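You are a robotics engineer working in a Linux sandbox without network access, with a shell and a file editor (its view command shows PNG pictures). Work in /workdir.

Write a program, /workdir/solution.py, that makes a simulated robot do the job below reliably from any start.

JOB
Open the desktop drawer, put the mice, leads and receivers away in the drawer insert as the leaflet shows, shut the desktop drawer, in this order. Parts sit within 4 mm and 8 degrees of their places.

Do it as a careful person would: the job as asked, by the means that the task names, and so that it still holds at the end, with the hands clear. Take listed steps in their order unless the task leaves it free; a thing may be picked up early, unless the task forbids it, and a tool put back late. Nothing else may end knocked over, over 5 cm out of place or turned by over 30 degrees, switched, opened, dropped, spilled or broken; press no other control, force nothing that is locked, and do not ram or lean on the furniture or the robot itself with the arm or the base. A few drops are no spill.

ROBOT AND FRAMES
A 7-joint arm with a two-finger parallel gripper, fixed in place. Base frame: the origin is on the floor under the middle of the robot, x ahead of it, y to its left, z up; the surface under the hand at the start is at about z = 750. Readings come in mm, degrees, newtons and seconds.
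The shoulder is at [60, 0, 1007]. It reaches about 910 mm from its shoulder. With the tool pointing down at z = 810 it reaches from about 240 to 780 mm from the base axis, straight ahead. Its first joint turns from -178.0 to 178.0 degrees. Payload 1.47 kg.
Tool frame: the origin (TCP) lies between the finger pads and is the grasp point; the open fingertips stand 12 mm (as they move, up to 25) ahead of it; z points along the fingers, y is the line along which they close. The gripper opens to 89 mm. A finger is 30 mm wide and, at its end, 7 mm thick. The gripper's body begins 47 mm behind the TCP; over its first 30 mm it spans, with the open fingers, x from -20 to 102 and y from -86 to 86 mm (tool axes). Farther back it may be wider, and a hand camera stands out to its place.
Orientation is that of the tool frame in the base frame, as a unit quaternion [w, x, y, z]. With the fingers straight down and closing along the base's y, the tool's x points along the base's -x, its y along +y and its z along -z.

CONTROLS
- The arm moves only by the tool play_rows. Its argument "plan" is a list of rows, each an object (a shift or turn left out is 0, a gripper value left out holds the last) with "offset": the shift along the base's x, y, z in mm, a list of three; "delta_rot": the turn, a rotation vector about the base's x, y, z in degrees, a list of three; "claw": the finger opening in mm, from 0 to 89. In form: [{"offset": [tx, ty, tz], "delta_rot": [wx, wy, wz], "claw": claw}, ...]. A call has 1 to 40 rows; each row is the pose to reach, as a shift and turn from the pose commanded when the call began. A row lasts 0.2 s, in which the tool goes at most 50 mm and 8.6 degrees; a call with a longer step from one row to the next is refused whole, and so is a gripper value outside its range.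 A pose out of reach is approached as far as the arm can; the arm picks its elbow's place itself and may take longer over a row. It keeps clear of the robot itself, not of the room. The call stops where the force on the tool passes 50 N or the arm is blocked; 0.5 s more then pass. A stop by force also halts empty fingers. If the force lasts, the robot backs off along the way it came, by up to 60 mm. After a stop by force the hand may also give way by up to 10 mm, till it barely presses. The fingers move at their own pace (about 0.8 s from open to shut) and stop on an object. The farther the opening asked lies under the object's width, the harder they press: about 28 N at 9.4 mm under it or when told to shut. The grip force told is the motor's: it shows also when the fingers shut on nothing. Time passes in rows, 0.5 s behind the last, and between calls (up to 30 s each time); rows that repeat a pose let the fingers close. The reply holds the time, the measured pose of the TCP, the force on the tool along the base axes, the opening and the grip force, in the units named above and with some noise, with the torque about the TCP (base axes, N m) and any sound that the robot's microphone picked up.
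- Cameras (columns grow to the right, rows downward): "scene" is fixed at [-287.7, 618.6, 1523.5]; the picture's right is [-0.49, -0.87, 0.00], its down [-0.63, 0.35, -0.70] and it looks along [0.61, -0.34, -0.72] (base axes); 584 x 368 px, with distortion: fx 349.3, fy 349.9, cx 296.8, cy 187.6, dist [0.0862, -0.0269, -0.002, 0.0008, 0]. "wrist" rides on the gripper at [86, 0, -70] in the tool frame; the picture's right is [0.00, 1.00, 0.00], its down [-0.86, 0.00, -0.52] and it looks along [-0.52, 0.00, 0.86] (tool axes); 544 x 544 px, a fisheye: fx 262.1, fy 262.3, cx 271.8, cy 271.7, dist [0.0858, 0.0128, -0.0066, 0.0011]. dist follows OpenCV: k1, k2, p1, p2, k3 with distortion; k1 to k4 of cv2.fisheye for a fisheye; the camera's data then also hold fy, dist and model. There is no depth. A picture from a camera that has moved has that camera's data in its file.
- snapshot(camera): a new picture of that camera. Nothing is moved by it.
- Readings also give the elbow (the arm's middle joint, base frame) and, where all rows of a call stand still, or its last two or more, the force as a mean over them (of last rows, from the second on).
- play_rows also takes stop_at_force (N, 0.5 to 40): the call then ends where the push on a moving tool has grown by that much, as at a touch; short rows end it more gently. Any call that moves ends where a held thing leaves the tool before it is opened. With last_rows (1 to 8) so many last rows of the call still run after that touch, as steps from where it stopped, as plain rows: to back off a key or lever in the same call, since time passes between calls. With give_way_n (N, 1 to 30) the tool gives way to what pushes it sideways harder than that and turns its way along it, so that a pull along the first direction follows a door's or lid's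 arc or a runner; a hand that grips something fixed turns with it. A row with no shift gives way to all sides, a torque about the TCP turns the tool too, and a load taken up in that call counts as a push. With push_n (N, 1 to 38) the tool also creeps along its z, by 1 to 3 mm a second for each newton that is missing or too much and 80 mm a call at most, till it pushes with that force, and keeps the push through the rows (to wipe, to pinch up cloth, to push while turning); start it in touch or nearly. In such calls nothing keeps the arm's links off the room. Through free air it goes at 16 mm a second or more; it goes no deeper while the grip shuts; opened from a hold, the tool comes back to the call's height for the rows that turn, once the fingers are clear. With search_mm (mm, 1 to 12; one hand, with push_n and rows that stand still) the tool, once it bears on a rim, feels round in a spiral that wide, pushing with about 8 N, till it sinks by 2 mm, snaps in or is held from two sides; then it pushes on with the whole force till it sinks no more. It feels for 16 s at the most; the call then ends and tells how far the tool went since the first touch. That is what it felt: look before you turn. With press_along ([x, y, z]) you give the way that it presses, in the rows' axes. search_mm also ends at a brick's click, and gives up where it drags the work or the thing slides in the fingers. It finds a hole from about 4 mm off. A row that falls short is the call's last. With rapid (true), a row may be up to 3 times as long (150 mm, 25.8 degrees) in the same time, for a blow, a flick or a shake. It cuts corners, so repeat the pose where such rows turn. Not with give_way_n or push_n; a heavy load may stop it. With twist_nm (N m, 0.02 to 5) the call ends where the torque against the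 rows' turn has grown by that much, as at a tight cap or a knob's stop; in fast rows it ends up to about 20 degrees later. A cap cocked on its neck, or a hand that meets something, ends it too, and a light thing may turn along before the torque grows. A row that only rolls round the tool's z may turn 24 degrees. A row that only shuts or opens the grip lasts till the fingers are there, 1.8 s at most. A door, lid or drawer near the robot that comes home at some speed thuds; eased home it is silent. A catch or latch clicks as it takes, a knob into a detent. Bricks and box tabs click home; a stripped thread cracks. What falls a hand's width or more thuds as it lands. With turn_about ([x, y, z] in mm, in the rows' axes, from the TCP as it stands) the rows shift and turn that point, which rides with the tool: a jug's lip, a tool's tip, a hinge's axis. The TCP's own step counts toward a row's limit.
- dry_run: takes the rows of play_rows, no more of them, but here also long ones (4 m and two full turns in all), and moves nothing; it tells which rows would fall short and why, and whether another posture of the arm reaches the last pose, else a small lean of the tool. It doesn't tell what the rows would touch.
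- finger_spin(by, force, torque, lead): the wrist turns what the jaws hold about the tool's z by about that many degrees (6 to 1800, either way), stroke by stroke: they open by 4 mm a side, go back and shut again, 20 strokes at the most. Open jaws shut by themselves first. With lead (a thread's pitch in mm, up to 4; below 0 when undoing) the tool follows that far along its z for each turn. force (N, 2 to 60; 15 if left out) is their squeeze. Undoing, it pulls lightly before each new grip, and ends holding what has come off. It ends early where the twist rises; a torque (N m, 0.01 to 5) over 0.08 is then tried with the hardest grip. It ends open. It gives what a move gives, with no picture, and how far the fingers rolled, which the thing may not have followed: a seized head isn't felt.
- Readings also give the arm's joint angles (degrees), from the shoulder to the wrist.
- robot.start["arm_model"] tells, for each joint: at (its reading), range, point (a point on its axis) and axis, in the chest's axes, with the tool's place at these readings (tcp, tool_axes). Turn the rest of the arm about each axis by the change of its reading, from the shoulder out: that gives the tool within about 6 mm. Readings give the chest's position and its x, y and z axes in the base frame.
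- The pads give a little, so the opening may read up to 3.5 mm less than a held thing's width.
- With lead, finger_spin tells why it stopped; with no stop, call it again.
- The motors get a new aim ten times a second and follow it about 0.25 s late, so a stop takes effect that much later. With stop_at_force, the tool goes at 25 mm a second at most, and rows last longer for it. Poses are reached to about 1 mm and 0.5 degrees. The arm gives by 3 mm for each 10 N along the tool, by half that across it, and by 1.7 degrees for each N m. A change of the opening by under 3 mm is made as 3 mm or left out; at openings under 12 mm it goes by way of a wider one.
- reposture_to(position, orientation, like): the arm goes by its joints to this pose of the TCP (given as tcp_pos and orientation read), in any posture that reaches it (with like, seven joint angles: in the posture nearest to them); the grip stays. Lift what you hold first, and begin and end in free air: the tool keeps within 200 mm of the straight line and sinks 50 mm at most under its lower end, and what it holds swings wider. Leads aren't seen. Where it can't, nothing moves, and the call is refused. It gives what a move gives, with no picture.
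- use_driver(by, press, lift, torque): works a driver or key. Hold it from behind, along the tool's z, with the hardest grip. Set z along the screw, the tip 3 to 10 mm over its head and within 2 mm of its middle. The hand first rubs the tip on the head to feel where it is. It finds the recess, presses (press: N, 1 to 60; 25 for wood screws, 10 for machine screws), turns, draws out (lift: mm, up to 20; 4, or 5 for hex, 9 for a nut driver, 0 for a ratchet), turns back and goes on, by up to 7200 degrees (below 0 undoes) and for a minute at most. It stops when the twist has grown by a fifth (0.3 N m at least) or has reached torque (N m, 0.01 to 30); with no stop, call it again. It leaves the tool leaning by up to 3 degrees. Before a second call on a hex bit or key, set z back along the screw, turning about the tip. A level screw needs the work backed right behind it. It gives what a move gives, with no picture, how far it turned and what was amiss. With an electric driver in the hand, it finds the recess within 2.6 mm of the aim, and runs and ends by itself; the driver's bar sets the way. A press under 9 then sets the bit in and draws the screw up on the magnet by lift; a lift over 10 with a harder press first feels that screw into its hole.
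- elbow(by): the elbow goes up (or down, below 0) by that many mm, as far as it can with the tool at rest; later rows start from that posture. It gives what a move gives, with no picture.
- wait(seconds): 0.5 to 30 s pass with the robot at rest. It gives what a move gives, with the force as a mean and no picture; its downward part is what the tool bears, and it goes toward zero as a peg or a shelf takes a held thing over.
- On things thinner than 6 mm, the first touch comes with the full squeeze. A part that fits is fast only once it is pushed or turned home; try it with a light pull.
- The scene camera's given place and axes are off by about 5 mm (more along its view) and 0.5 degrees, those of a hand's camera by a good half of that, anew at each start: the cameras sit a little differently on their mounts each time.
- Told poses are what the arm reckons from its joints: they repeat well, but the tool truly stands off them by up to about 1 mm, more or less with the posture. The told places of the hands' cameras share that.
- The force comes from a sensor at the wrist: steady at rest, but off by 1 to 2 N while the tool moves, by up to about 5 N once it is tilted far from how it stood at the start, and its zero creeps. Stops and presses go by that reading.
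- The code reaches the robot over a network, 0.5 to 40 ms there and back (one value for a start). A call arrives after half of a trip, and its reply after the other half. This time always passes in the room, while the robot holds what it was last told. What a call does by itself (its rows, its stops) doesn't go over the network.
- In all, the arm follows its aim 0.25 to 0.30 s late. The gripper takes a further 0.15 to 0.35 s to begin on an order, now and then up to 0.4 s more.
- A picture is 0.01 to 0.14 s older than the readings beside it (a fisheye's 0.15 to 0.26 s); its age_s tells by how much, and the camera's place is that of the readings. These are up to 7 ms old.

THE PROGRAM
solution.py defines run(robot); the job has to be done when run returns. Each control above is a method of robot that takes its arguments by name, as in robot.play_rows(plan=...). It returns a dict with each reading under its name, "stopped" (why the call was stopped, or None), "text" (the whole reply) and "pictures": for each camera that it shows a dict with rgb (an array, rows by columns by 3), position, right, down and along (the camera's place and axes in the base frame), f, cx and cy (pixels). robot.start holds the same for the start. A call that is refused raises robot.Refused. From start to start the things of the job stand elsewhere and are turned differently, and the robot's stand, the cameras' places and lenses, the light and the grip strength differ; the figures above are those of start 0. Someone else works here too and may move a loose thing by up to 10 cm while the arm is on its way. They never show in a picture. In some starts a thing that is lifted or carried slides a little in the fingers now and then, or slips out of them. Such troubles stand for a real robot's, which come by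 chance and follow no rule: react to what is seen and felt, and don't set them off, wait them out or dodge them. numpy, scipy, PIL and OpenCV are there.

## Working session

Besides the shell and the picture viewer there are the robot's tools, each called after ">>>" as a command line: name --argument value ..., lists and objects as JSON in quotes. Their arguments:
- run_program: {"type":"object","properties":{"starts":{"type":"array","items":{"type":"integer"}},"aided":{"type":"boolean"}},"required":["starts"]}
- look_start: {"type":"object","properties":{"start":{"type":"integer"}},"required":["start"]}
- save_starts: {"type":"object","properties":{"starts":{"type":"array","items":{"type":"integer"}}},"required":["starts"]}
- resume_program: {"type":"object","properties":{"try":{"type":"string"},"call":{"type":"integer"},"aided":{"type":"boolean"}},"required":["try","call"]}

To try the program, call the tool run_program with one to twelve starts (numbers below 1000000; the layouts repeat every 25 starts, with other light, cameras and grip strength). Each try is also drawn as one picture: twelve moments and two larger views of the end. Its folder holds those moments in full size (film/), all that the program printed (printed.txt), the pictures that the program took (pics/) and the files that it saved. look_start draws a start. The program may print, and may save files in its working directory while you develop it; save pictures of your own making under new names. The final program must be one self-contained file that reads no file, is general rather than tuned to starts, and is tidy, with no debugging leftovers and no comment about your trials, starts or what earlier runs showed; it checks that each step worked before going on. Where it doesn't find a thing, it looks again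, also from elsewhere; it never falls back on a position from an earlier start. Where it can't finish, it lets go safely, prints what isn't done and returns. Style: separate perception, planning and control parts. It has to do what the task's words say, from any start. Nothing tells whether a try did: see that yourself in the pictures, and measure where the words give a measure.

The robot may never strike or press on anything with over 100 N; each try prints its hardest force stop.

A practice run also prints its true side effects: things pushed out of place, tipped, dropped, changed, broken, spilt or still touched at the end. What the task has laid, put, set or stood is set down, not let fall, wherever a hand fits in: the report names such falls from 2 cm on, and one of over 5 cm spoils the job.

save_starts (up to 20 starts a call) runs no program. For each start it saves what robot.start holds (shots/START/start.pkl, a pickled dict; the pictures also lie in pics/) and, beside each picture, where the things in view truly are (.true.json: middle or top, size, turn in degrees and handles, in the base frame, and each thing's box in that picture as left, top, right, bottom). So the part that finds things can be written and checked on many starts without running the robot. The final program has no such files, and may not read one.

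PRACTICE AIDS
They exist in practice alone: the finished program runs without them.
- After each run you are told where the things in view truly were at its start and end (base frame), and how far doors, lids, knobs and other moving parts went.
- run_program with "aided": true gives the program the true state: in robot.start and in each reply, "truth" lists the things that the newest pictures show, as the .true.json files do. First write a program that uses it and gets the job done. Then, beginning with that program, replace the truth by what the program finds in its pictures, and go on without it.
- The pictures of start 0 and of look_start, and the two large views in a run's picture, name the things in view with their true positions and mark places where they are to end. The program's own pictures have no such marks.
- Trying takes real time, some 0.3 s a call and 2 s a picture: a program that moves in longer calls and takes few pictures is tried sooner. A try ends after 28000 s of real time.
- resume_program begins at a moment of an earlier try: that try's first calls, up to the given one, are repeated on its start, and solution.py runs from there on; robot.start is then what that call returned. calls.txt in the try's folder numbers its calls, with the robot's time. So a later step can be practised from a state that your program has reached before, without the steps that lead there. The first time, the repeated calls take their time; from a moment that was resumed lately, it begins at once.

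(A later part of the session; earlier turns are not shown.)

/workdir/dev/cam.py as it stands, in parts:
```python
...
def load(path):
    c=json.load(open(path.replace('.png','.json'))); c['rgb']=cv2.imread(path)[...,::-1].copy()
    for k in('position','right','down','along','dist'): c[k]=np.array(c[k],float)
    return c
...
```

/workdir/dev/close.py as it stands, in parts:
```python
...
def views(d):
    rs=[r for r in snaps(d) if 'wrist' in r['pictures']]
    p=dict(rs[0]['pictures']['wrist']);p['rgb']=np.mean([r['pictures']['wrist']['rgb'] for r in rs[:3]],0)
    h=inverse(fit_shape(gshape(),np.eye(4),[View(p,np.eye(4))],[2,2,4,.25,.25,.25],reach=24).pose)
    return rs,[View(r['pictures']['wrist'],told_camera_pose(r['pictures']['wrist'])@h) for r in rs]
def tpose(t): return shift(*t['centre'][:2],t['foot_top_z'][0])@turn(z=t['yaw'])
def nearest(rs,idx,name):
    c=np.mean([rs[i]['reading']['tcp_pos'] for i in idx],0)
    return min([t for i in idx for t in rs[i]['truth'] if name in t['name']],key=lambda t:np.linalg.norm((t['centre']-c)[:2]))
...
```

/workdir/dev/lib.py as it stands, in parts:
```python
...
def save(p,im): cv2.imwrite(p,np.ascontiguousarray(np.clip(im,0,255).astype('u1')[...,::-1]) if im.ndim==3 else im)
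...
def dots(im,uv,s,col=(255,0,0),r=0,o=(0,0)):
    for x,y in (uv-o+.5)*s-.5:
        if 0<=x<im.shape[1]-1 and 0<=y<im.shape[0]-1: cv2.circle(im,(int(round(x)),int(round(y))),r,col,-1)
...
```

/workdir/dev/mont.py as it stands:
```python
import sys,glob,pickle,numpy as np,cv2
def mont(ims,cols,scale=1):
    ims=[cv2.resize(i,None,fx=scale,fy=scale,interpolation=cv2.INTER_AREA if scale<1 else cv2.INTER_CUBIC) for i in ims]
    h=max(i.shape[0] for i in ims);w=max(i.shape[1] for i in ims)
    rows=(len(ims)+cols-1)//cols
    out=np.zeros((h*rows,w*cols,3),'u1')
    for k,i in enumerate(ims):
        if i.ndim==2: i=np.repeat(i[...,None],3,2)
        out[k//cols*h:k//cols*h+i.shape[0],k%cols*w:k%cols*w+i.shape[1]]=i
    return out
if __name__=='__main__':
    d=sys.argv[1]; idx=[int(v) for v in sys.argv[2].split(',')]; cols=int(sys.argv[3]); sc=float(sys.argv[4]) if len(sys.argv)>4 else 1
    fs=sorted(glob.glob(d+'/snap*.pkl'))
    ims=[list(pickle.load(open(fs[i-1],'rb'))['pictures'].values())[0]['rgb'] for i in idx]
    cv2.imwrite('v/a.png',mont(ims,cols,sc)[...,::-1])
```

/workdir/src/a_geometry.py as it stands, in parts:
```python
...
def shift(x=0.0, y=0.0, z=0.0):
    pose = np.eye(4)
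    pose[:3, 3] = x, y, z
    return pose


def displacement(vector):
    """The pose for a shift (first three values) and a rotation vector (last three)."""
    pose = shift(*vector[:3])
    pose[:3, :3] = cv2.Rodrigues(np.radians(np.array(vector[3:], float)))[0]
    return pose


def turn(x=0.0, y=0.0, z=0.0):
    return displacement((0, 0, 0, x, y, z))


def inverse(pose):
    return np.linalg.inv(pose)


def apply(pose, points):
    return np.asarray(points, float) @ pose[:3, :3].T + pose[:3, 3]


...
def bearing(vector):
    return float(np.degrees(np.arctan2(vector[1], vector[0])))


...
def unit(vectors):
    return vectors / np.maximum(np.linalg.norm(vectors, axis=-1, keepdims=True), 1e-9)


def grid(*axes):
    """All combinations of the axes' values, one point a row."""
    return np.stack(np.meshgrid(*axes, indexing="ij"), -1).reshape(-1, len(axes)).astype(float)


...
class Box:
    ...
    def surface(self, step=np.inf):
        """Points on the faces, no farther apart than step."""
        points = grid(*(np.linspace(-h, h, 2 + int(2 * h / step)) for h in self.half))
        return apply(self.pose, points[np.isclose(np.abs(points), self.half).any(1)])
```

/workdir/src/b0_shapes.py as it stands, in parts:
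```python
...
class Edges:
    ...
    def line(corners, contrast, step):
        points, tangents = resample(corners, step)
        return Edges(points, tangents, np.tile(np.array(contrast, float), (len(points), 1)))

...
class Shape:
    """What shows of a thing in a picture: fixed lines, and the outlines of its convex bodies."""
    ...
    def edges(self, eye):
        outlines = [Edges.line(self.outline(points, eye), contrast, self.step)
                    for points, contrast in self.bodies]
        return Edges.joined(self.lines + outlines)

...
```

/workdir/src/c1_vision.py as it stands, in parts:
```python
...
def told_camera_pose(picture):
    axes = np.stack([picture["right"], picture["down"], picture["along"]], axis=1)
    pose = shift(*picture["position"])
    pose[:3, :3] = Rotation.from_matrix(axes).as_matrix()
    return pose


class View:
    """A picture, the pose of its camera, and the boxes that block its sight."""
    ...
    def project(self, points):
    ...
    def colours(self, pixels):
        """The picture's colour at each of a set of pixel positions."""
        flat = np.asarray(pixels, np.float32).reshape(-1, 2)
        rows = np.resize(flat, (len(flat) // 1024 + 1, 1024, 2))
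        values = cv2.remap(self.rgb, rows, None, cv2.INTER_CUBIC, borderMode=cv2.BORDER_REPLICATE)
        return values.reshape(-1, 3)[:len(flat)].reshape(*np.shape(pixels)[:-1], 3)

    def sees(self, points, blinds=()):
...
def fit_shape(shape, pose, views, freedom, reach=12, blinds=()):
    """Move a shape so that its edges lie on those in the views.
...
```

```bash
cd /workdir
cat > dev/leaf1.py <<'EOF'
from close import *
def cabinet_truth(ts):
    dr=[t for t in ts if t['name']=='desktop drawer'][0]
    a=unit(np.array(dr['axis'],float));c=np.array(dr['centre'],float)-a*dr['now']+61*a
    return shift(c[0],c[1],750)@turn(z=bearing(-a)-90),dr['now']
if __name__=='__main__':
  for d in ['runs/009_start17','runs/009_start24','runs/010_start22']:
    rs,vs=views(d);lf=[t for r in rs for t in r['truth'] if t['name']=='leaflet'][0];T=tpose(lf)
    print(np.load(d+'/cal.npz')['pl'])
    best=[]
    G=grid(np.arange(-200,200,2.),np.arange(10,140,2.),[0])
    for tilt in (23,24,25,26,27,28,29,30,31):
        for y in np.arange(-99,-88,1.):
            P=apply(T@shift(0,y,0)@turn(x=90-tilt),G);a=[vs[i].colours(vs[i].project(P)).mean(1) for i in (0,1,2,3)]
            best.append((np.corrcoef(a).mean().round(3),tilt,y))
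    print(sorted(best)[-3:])
  _,tilt,y=max(best);ims=[]
  rs,vs=views('runs/007_start17') if 0 else (rs,vs)
  G=grid(np.arange(320,-20,-.5),np.arange(-230,230,.5),[0])[:,[1,0,2]]
  for i in (3,7):
    ims.append(vs[i].colours(vs[i].project(apply(T@shift(0,y,0)@turn(x=90-tilt),G))).reshape(680,920,3).clip(0,255).astype('u1'))
  save('v/a.png',mont(ims,2))
EOF
python3 dev/leaf1.py
```

```text
[ 4.84  0.63 -5.04]
[(np.float64(0.974), 29, np.float64(-96.0)), (np.float64(0.978), 30, np.float64(-99.0)), (np.float64(0.978), 30, np.float64(-98.0))]
[ 5.51 -0.66 -5.  ]
[(np.float64(0.987), 29, np.float64(-97.0)), (np.float64(0.988), 29, np.float64(-98.0)), (np.float64(0.989), 30, np.float64(-99.0))]
[ 5.94  0.49 -5.12]
[(np.float64(0.985), 31, np.float64(-99.0)), (np.float64(0.987), 30, np.float64(-97.0)), (np.float64(0.989), 30, np.float64(-98.0))]
```

View /workdir/v/a.png

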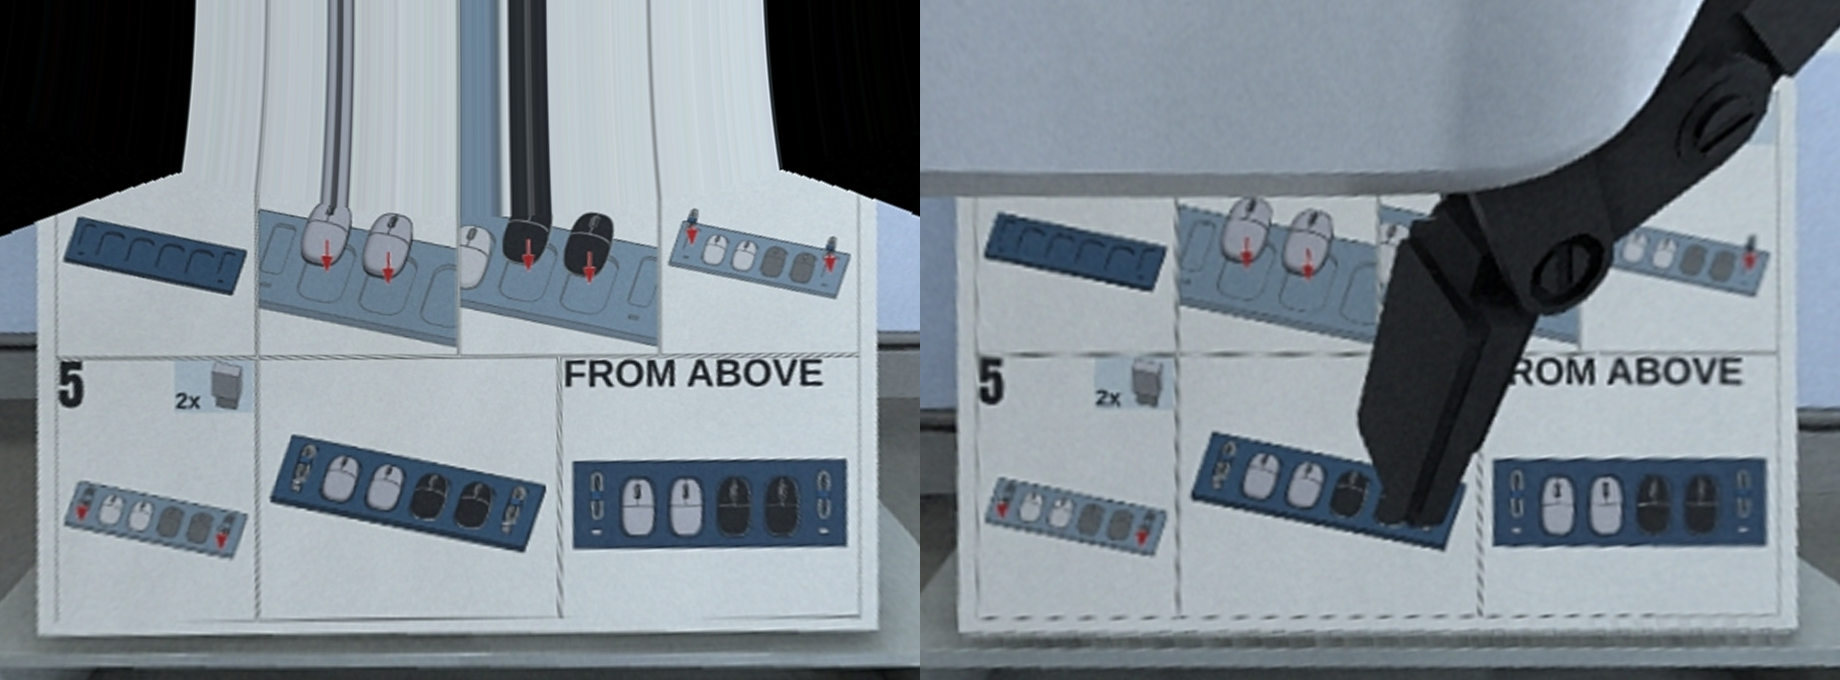

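```bash
cd /workdir && cat > src/b1_models.py <<'EOF'


def loft(rings, power, taper=0.0):
    """Points on a stack of rounded rings, each given as height, half width, rear and front."""
    angles = np.linspace(0, 2 * np.pi, 40, endpoint=False)
    x, y = (np.sign(v) * np.abs(v) ** (2 / power) for v in (np.cos(angles), np.sin(angles)))
    return np.vstack([np.c_[half * x * (1 - taper * y), rear + (front - rear) * (y + 1) / 2,
                            np.full(len(x), z)] for z, half, rear, front in rings])


def rounded_rectangle(x, y, width, length, radius):
    """A closed outline in the plane z = 0, anticlockwise."""
    points = []
    for quarter, (sx, sy) in enumerate(((1, 1), (-1, 1), (-1, -1), (1, -1))):
        for angle in np.radians(90 * quarter + np.linspace(0, 90, 6)):
            points.append((x + sx * (width / 2 - radius) + radius * np.cos(angle),
                           y + sy * (length / 2 - radius) + radius * np.sin(angle), 0))
    return np.array(points + points[:1])


# ---- The hand, in the tool frame

FULL_OPENING = 89.0
FINGER_HALF_WIDTH = 15.0
HAND_BODY = Box((-25, 25), (-52, 52), (-150, -47))
HAND_FITTINGS = [Box((25, 108), (-16, 16), (-100, -65)),     # camera and bracket
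                 Box((-57, -25), (-17, 17), (-122, -82)),    # connector
                 Box((-45, 45), (-45, 45), (-290, -110))]    # wrist
# Edges of one half of the open hand, as the hand's camera sees them.
HAND_EDGES = [([(-11.1, -44.4, 11.2), (10.2, -44.35, 11.15)], DARK_LEFT),
              ([(-15.05, -44.45, -21.0), (-14.95, -44.4, 7.6)], DARK_LEFT),
              ([(15.2, -46.5, 10.45), (15.25, -50.1, 10.4)], DARK_LEFT),
              ([(15.25, -51.45, 7.45), (15.15, -51.55, -4.9)], DARK_LEFT),
              ([(7.25, -65.35, -34.55), (7.1, -73.25, -42.25)], DARK_LEFT),
              ([(24.4, -28.0, -46.4), (22.8, -37.8, -46.85), (23.0, -42.9, -48.85),
                (22.85, -46.35, -51.05), (22.3, -48.55, -53.4), (22.8, -49.0, -57.0),
                (21.9, -50.6, -67.15)], LIGHT_LEFT)]


def fingertip_reach(opening):
    """How far the fingertips stand ahead of the TCP; they swing on links 55 mm long."""
    return float(np.sqrt(55 ** 2 - (opening / 2 - 9) ** 2) - 30)


def finger_boxes(opening):
    boxes = []
    for side in (IDENTITY, turn(z=180)):
        tip = side @ shift(0, opening / 2, fingertip_reach(opening))
        boxes += [Box((-FINGER_HALF_WIDTH, FINGER_HALF_WIDTH), (0, 7), (-42, 0), tip),
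                  Box((-12, 12), (7, 12), (-42, -9), tip),
                  Box((-14, 14), (-7, 40), (-8, 8), tip @ shift(0, 8, -44) @ turn(x=-45)),
                  Box((-14, 14), (-8, 43), (-100, -66), tip)]
    return boxes


# ---- The things. Each has its origin under its middle and is gripped across its x.


@dataclass(frozen=True, eq=False)
class Kind:
    name: str
    size: tuple
    body: np.ndarray    # points whose convex hull makes its outline
    light: bool         # lighter than the desk
    grip_height: float  # of the fingertips over its underside

    def box(self, pose=IDENTITY):
        width, length, height = self.size
        return Box((-width / 2, width / 2), (-length / 2, length / 2), (0, height), pose)


MOUSE_RINGS = [(7, 28.2, -50.6, 50), (18, 28, -49.7, 48.9), (24, 25.6, -44.2, 40.6),
               (28, 21.2, -30.2, 18), (31, 8, -18, 0)]
LEAD_RINGS = [(1, 9.8, -39.5, 39.5), (4, 10.5, -39.8, 39.8), (13, 10.2, -40, 40),
              (16, 6.9, -38.6, 38.6)]
RECEIVER_RINGS = [(11, 7.9, -3.9, 3.9), (32, 7.9, -3.9, 3.9), (33, 7, -3, 3)]
PLUG_LENGTH = 11.0

WHITE_MOUSE = Kind("white mouse", (56, 100, 32), loft(MOUSE_RINGS, 3, 0.04), True, 10)
BLACK_MOUSE = Kind("black mouse", (56, 100, 32),
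                   loft([(1, 27, -49.5, 49)] + MOUSE_RINGS, 3, 0.04), False, 10)
LEAD = Kind("lead", (26, 82, 17), loft(LEAD_RINGS, 4.8), False, 7)
RECEIVER = Kind("receiver", (16, 8, 33), loft(RECEIVER_RINGS, 8), True, 19)
STAND = Kind("receiver stand", (40, 90, 20), Box((-20, 20), (-45, 45), (0, 20)).surface(), False, 4)
MICE = (WHITE_MOUSE, BLACK_MOUSE)
STAND_SLOTS = [shift(0, y, 20 - PLUG_LENGTH) @ turn(z=90) for y in (-22, 22)]


@dataclass(eq=False)
class Thing:
    kind: Kind
    pose: np.ndarray

    @property
    def box(self):
        return self.kind.box(self.pose)

    @property
    def middle(self):
        return self.box.pose[:3, 3]


# ---- The leaflet: a sheet that leans back. Its origin is the middle of its lower edge.

SHEET = turn(x=60)
SHEET_SIZE = (420, 300)
LEAFLET_DARK_DRAWINGS = [[(57.5, 45.5), (194, 45.5), (194, 89.5), (57.5, 89.5)],
                         [(-94, 70.5), (34.5, 44), (44, 77.5), (-82.5, 102.5)],
                         [(-197, 190), (-111.5, 172.5), (-106, 194.5), (-191, 211.5)]]
LEAFLET_PALE_DRAWINGS = [[(-197, 57.5), (-111, 40), (-105, 62.5), (-190, 79.5)],
                         [(105, 188), (190, 170.5), (196, 193), (111, 209.5)],
                         [(-100, 165), (0, 146), (0, 197), (-100, 215)],
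                         [(0, 164), (99, 146), (99, 200), (0, 214)]]
LEAFLET_MICE = [(90, 59), (114, 59), (138, 59), (161.5, 59)]  # in the view from above

# ---- The cabinet. Its origin is on the desk under the middle of the shut drawer's front;
#      x points to the right and y to the back.

DESK_HEIGHT = 750.0
DESK_STRIP = ((-560, 560), (-355, 80))  # the part of the desk that is searched, in x and y
HALF_FRONT = 262.0
CABINET_TOP = 88.0
DRAWER_TRAVEL = 165.0
HANDLE = (0.0, -33.0, 55.0)
LEAFLET_FOOT = shift(0, 25, CABINET_TOP)
INSERT = shift(0, 95, 27)  # the middle of its top face, with the drawer shut
INSERT_SIZE = (477, 152)
MOUSE_POCKETS = [shift(x, -4.8, -9) for x in (-126, -42, 42, 126)]
LEAD_POCKETS = [shift(x, 16.2, -6.5) for x in (-198, 198)]
RECEIVER_SLOTS = [shift(x, -47.9, -PLUG_LENGTH) for x in (-198, 198)]


@dataclass
class Cabinet:
    pose: np.ndarray
    leaflet: np.ndarray
    opened: float = 0.0

    @property
    def drawer(self):
        return self.pose @ shift(y=-self.opened)

    @property
    def insert(self):
        return self.drawer @ INSERT

    def at(self, x, y, z):
        return apply(self.pose, (x, y, z))

    def carcass_boxes(self):
        width, height = SHEET_SIZE
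        return [Box((-HALF_FRONT, HALF_FRONT), (20, 260), (0, CABINET_TOP), self.pose),
                Box((-width / 2, width / 2), (0, height), (-20, 0), self.leaflet @ SHEET)]

    def front_box(self):
        return Box((-HALF_FRONT, HALF_FRONT), (0, 18), (0, CABINET_TOP - 1), self.drawer)

    def handle_boxes(self):
        return [Box(x, y, (50, 60), self.drawer)
                for x, y in (((-53, 53), (-38, -28)), ((-53, -43), (-28, 0)), ((43, 53), (-28, 0)))]

    def tray_boxes(self):
        return [Box(x, y, (0, top), self.drawer)
                for x, y, top in (((-248, -239), (18, 181), 39), ((239, 248), (18, 181), 39),
                                  ((-248, 248), (173, 181), 39), ((-239, 239), (18, 173), 27))]

    def boxes(self):
        return self.carcass_boxes() + [self.front_box()] + self.handle_boxes() + self.tray_boxes()
EOF
cat > src/c2_cabinet.py <<'EOF'


# ---- The hand's camera


def find_camera_mount(pictures, told_mount):
    """The camera's pose in the tool frame, from where the open hand shows in its pictures."""
    to_camera = inverse(told_mount)
    lines = [(apply(to_camera, half), contrast) for corners, contrast in HAND_EDGES
             for half in (corners, np.multiply(corners, (1, -1, 1))[::-1])]
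    blend = dict(pictures[0], rgb=np.mean([picture["rgb"] for picture in pictures], axis=0))
    shape, views = Shape(lines, step=1.5), [View(blend, IDENTITY)]
    fits = [fit_shape(shape, shift(z=z), views, (2, 2, 5, 0.25, 0.25, 0.25), reach=24)
            for z in (0, -5, 5)]
    best = max(fits, key=lambda fit: fit.support)
    return told_mount @ inverse(best.pose) if best.support > 0.7 else None


# ---- The leaflet and the cabinet


def on_sheet(points):
    return apply(SHEET, np.c_[np.asarray(points, float), np.zeros(len(points))])


def leaflet_pattern():
    """Points spread over the sheet, and how light each of them is."""
    width, height = SHEET_SIZE
    image = np.ones((height, width), np.float32)
    for drawings, tone in ((LEAFLET_DARK_DRAWINGS, 0.3), (LEAFLET_PALE_DRAWINGS, 0.65)):
        for corners in drawings:
            cv2.fillPoly(image, [np.add(corners, (width / 2, 0)).astype(np.int32)], tone)
    image = cv2.GaussianBlur(image, (0, 0), 7)
    points = grid(np.arange(-190, 191, 20), np.arange(14, 230, 18))
    return on_sheet(points), image[points[:, 1].astype(int), points[:, 0].astype(int) + width // 2]


def guess_leaflet(view):
    """The pose at which the leaflet's pattern matches the view best, and how well, from 0 to 1."""
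    points, tones = leaflet_pattern()
    soft = View(dict(view.picture, rgb=cv2.GaussianBlur(view.rgb, (0, 0), 2)), view.pose, view.blinds)

    def match(places):
        cos, sin = np.cos(np.radians(places[:, 2:])), np.sin(np.radians(places[:, 2:]))
        world = np.stack(np.broadcast_arrays(
            places[:, :1] + cos * points[:, 0] - sin * points[:, 1],
            places[:, 1:2] + sin * points[:, 0] + cos * points[:, 1],
            DESK_HEIGHT + CABINET_TOP + points[:, 2]), -1)
        seen = soft.sees(world)
        share = seen / np.maximum(seen.sum(1, keepdims=True), 1)
        grey = soft.colours(soft.project(world)).mean(-1)
        a, b = (v - (v * share).sum(1, keepdims=True) for v in (grey, tones))
        spread = ((a * a * share).sum(1) + 30) * ((b * b * share).sum(1) + 1e-3)
        return (a * b * share).sum(1) / np.sqrt(spread) * np.minimum(seen.mean(1) / 0.7, 1)

    spots = grid(*[np.arange(-1000, 1001, 18)] * 2)
    spots = spots[np.abs(np.linalg.norm(spots, axis=1) - 720) < 200]
    spots = spots[view.sees(np.c_[spots, np.full(len(spots), DESK_HEIGHT + 2 * CABINET_TOP)])]
    if not len(spots):
        return IDENTITY, 0.0
    facing = np.degrees(np.arctan2(spots[:, 1], spots[:, 0])) - 90
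    rounds = [np.c_[spots, facing + askew] for askew in range(-24, 25, 6)]
    places = np.vstack(rounds)[np.argsort(np.concatenate([match(r) for r in rounds]))[-12:]]
    for step in (8, 4, 2):
        places = (places[:, None] + grid(*[(-step, 0, step)] * 3) * (1, 1, 0.3)).reshape(-1, 3)
        places = places[np.argsort(match(places))[-12:]]
    x, y, yaw = places[-1]
    return shift(x, y, DESK_HEIGHT + CABINET_TOP) @ turn(z=yaw), float(match(places[-1:])[0])


def fit_leaflet(pose, views):
    drawings = LEAFLET_DARK_DRAWINGS + LEAFLET_PALE_DRAWINGS[:2]
    shape = Shape([(on_sheet(corners + corners[:1]), DARK_LEFT) for corners in drawings], step=6)
    fits = [fit_shape(shape, pose @ shift(x, y), views, (15, 15, 0, 0, 0, 3), reach=16)
            for x, y in ((0, 0), (-15, 0), (15, 0), (0, -15), (0, 15))]
    best = max(fits, key=lambda fit: fit.support)
    return best.pose if best.support > 0.65 else None


def read_leaflet(pose, view):
    """The kinds of mice from left to right, as the leaflet's view from above shows them."""
    patches = np.array([apply(pose, on_sheet(grid((-3, 0, 3), (-3, 0, 3)) + spot))
                        for spot in LEAFLET_MICE])
    if not view.sees(patches).all():
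        return None
    tones = view.colours(view.project(patches)).mean((1, 2))
    order = np.sort(tones)
    if order[2] < 1.4 * order[1]:
        return None
    return [WHITE_MOUSE if tone > order[1] else BLACK_MOUSE for tone in tones]


def front_shape():
    """The drawer's front panel with its handle."""
    w, top = HALF_FRONT, CABINET_TOP - 1
    _, y, z = HANDLE
    ring = [(5 * np.cos(a), 5 * np.sin(a)) for a in np.linspace(0, 2 * np.pi, 12, endpoint=False)]
    rods = [np.array([(x, y + a, z + b) for x in (-48, 48) for a, b in ring])]
    rods += [np.array([(x + a, end, z + b) for end in (y, 0) for a, b in ring]) for x in (-48, 48)]
    return Shape([([(-w, 0, top), (w, 0, top)], EITHER_WAY),
                  ([(w, 18, top), (-w, 18, top)], LIGHT_LEFT),
                  ([(w, 0, top), (w, 18, top)], LIGHT_LEFT),
                  ([(-w, 18, top), (-w, 0, top)], LIGHT_LEFT)],
                 [(rod, LIGHT_LEFT) for rod in rods], step=5)


def fit_cabinet(leaflet, views):
    """The pose of the shut cabinet on which the leaflet stands."""
    w, shape = HALF_FRONT, front_shape()
    shape.lines += [Edges.line(corners, LIGHT_LEFT, 4) for corners in (
        [(w, 20, CABINET_TOP), (w, 150, CABINET_TOP)], [(-w, 150, CABINET_TOP), (-w, 20, CABINET_TOP)])]
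    fits = [fit_shape(shape, leaflet @ inverse(LEAFLET_FOOT) @ shift(x, y), views, (10, 6, 0, 0, 0, 2), 8)
            for x, y in grid(np.arange(-45, 46, 15), (0, -10))]
    best = max(fits, key=lambda fit: fit.support)
    return best.pose if best.support > 0.5 else None
EOF
cat > dev/t3.py <<'EOF'
from leaf1 import *
for i in range(25):
    s=pickle.load(open(f'shots/{i}/start.pkl','rb'));p=s['pictures']['scene']
    f=glob.glob(f'shots/{i}/**/*scene.true.json',recursive=True)[0];ts=json.load(open(f));ts=ts if isinstance(ts,list) else ts['things']
    C,_=cabinet_truth(ts);t=time.time();L,sc=guess_leaflet(View(p,told_camera_pose(p)))
    print(i,round(sc,2),vec(inverse(C@LEAFLET_FOOT)@L)[[0,1,5]],round(time.time()-t,1))
for d in ['runs/009_start17','runs/009_start13','runs/009_start24']:
    rs,vs=views(d);C,_=cabinet_truth([t for r in rs for t in r['truth']])
    L,sc=guess_leaflet(vs[0]);print(sc,vec(inverse(C@LEAFLET_FOOT)@L))
    t=time.time();L=fit_leaflet(C@LEAFLET_FOOT@displacement([10,12,0,0,0,2]),vs[:1]);print(vec(inverse(C@LEAFLET_FOOT)@L),[k.name for k in read_leaflet(L,vs[0])],time.time()-t)
    c=fit_cabinet(L,vs[:1]);print(vec(inverse(C)@c),fit_shape(front_shape(),c,vs[:1],[1,1,0,0,0,1],4).support,time.time()-t)
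EOF
python3 dev/t3.py
```

```text
0 0.9 [5.66 4.89 0.41] 2.2
1 0.9 [-12.02   7.01  -0.74] 1.9
2 0.9 [ 24.   -13.    -1.96] 2.5
3 0.9 [-10.   -9.    0.3] 2.2
4 0.89 [  4.24 -13.5   -0.33] 2.0
5 0.8 [ 2.   11.   -0.71] 2.2
6 0.82 [-18.    -1.     2.07] 2.6
7 0.9 [ -5.66 -10.67  -0.48] 2.0
8 0.9 [-22.   19.    0.6] 2.4
9 0.9 [12.   -4.    0.05] 2.4
10 0.9 [-10.   -11.    -0.58] 3.2
11 0.91 [11.31  6.3  -1.34] 2.5
12 0.91 [  8.49 -13.5    0.09] 3.2
13 0.9 [ 2.   13.   -0.76] 1.7
14 0.9 [2.   5.   0.48] 1.7
15 0.91 [8.   9.   1.48] 2.1
16 0.9 [7.07 7.72 0.46] 2.6
17 0.89 [28.99 14.08  0.11] 2.0
18 0.9 [-22.63  -3.6   -0.26] 2.3
19 0.9 [ 5.66 16.2  -0.04] 2.4
20 0.9 [-29.7   -6.43  -0.47] 1.9
21 0.9 [  4.24 -13.5    0.2 ] 1.9
22 0.9 [12.    3.    0.72] 3.3
23 0.9 [ -4.95 -11.38   1.33] 2.6
24 0.9 [ 2.83 11.96 -1.35] 2.6
0.8895842387012833 [26.16 -0.06  0.    0.    0.    0.12]
[19.44 -1.06  0.    0.    0.   -0.78] ['white mouse', 'white mouse', 'black mouse', 'black mouse'] 0.07704854011535645
[ 1.05  3.59  0.    0.    0.   -0.07] 0.6132673103352327 0.436847448348999
0.8941805787893281 [ 4.   -1.    0.    0.    0.    1.04]
[-1.35 -1.41  0.    0.    0.    0.08] ['white mouse', 'white mouse', 'black mouse', 'black mouse'] 0.07582926750183105Traceback (most recent call last):
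  File "/workdir/dev/t3.py", line 11, in <module>
    c=fit_cabinet(L,vs[:1]);print(vec(inverse(C)@c),fit_shape(front_shape(),c,vs[:1],[1,1,0,0,0,1],4).support,time.time()-t)
                                      ~~~~~~~~~~^~
ValueError: matmul: Input operand 1 does not have enough dimensions (has 0, gufunc core with signature (n?,k),(k,m?)->(n?,m?) requires 1)
```

```bash
cd /workdir && cat > dev/t4.py <<'EOF'
from leaf1 import *
ims=[]
for d in ['runs/009_start17','runs/009_start13','runs/009_start24']:
    rs,vs=views(d);C,_=cabinet_truth([t for r in rs for t in r['truth']])
    v=vs[0];im=big(v,4);S=front_shape();E=S.edges(apply(inverse(C),v.eye));dots(im,v.project(apply(C,E.points)),4,r=1)
    ims.append(im[100*4:220*4,60*4:480*4])
save('v/a.png',mont(ims,1))
EOF
python3 dev/t4.py
```

```text
(no output)
```

View /workdir/v/a.png

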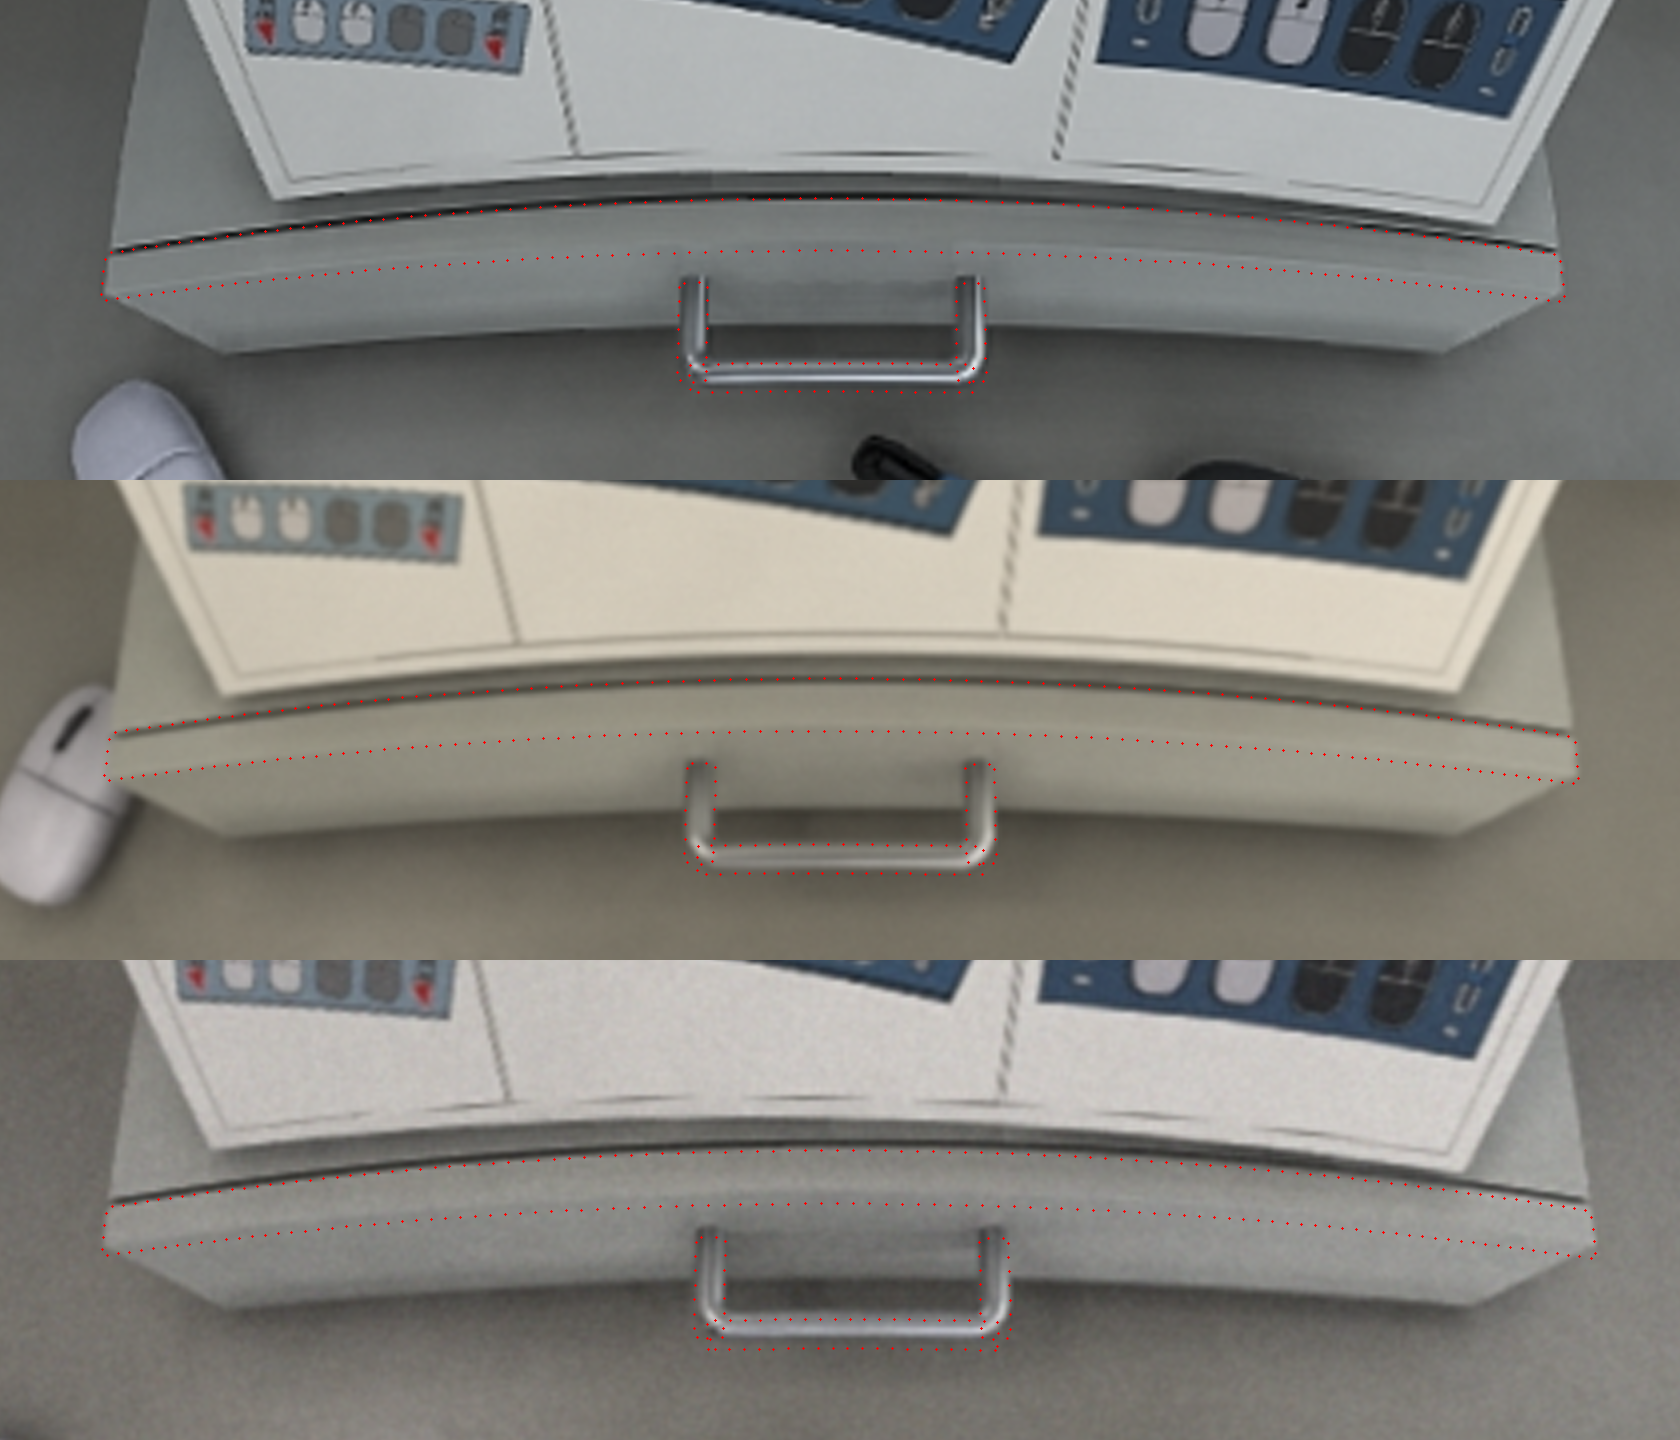

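```bash
cd /workdir && python3 - <<'EOF'
import re
p='src/c2_cabinet.py';s=open(p).read()
i=s.index('def front_shape')
s=s[:i]+'''def front_shape():
    """The shut cabinet's front: panel, seam, sides and handle."""
    w, top = HALF_FRONT - 0.5, CABINET_TOP - 1
    _, y, z = HANDLE
    ring = [(4.5 * np.cos(a), 4.5 * np.sin(a)) for a in np.radians(np.arange(0, 360, 30))]
    bar = np.array([(x, y + a, z + b) for x in (-48, 48) for a, b in ring])
    outline = [(-w, 130, top), (-w, 1, top), (-w, 1, 1), (w, 1, 1), (w, 1, top), (w, 130, top)]
    return Shape([(outline, LIGHT_LEFT), ([(w, 18.5, top), (-w, 18.5, top)], LIGHT_LEFT)],
                 [(bar, LIGHT_LEFT)], step=5)


def fit_cabinet(guess, views):
    """The pose of the shut cabinet, from a guess that may be some centimetres off."""
    fits = [fit_shape(front_shape(), guess @ shift(x, y), views, (10, 6, 0, 0, 0, 2), reach=8)
            for x, y in grid(np.arange(-45, 46, 15), (0, -10))]
    best = max(fits, key=lambda fit: fit.support)
    return best.pose if best.support > 0.5 else None
'''
open(p,'w').write(s)
p='src/b1_models.py';s=open(p).read()
s=s.replace('HANDLE = (0.0, -33.0, 55.0)','HANDLE = (0.0, -31.0, 55.0)').replace('(-38, -28)), ((-53, -43), (-28, 0)), ((43, 53), (-28, 0))','(-36, -26)), ((-53, -43), (-26, 0)), ((43, 53), (-26, 0))')
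open(p,'w').write(s)
EOF
cat > dev/t3.py <<'EOF'
from leaf1 import *
for d in ['runs/009_start17','runs/009_start13','runs/009_start24']:
    rs,vs=views(d);C,_=cabinet_truth([t for r in rs for t in r['truth']])
    for v in vs[:4]:
        v.blinds=finger_boxes(89)*0
        L=fit_leaflet(C@LEAFLET_FOOT@displacement([10,12,0,0,0,2]),[v])
        c=fit_cabinet(L@inverse(LEAFLET_FOOT),[v]);print(vec(inverse(C)@c),fit_shape(front_shape(),c,[v],[1,1,0,0,0,1],4).support)
EOF
python3 dev/t3.py; python3 dev/mont.py runs/008_start22 4,5,7,12,13,15,20,21,23,28,29,30 4 0.85
```

```text
[0.83 3.49 0.   0.   0.   0.14] 0.7847701448993931
[1.07 1.88 0.   0.   0.   0.33] 0.6851397489641303
[0.45 1.13 0.   0.   0.   0.06] 0.7317089442073962
[1.08 3.12 0.   0.   0.   0.26] 0.6926668629704296
[-0.19 -0.57  0.    0.    0.    0.27] 0.6318316472814942
[0.81 0.05 0.   0.   0.   0.37] 0.6604604569918024
[-0.67 -0.75  0.    0.    0.    0.14] 0.5979063058486238
[ 0.3  -0.55  0.    0.    0.    0.36] 0.5514709610042959
[0.43 2.15 0.   0.   0.   0.21] 0.7095714880709575
[1.34 2.56 0.   0.   0.   0.26] 0.6195722419635846
[0.21 2.06 0.   0.   0.   0.16] 0.6202317931832942
[1.08 2.88 0.   0.   0.   0.32] 0.6077304122271775
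```

View /workdir/v/a.png

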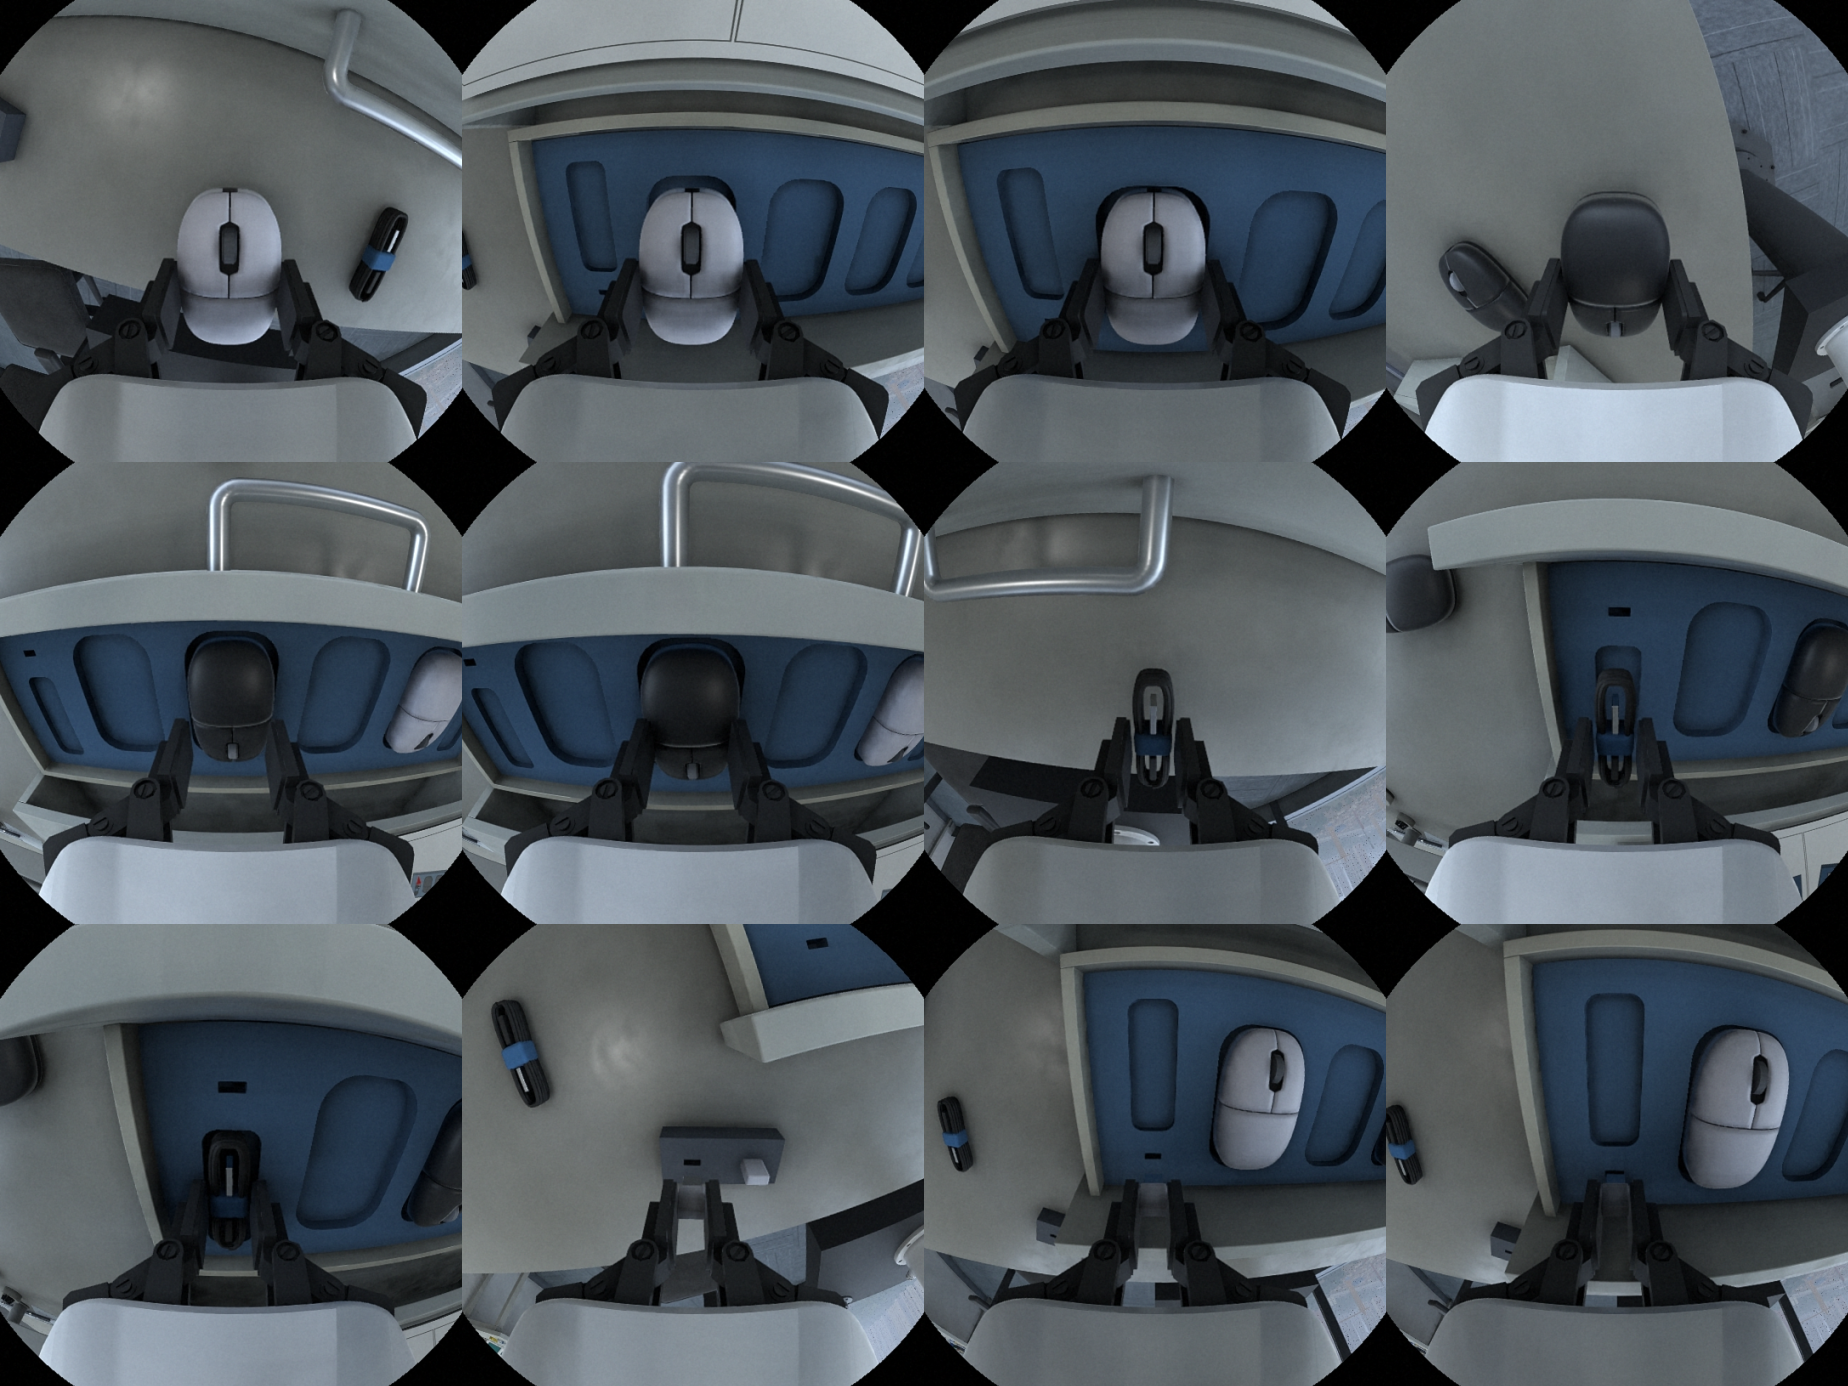

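```bash
cd /workdir && cat > dev/t5.py <<'EOF'
from leaf1 import *
from scipy.ndimage import map_coordinates
rs,vs=views('runs/009_start17');ims=[]
for name,i0,K in (('white t',16,WHITE_MOUSE),('lead',24,LEAD)):
    t=nearest(rs,range(i0,i0+8),name);T=tpose(t);vv=vs[i0:i0+8]
    T=fit_shape(Shape(bodies=[(K.body,LIGHT_LEFT if K.light else DARK_LEFT)]),T,vv,[2,2,0,0,0,2],6).pose
    def section(P):
        a=np.array([v.colours(v.project(apply(T,P))) for v in vv]).clip(1,255)
        return (255*(np.median(a,0)/255)**.7).astype('u1')
    s=.2
    G=grid(np.arange(40,0,-s),np.arange(-55,55,s),[0])[:,[2,1,0]];ims.append(section(G).reshape(200,550,3))
    for z in ((30,26) if K.light else (16,14)):
        G=grid(np.arange(-20,20,s),np.arange(-55,55,s),[z]);ims.append(section(G).reshape(200,550,3))
for im in ims:
    for k in range(0,550,50): im[-6:,(k+25)%550]=(255,0,0)
    im[::50,:6]=(255,0,0)
save('v/a.png',mont(ims,3))
EOF
python3 dev/t5.py
```

```text
(no output)
```

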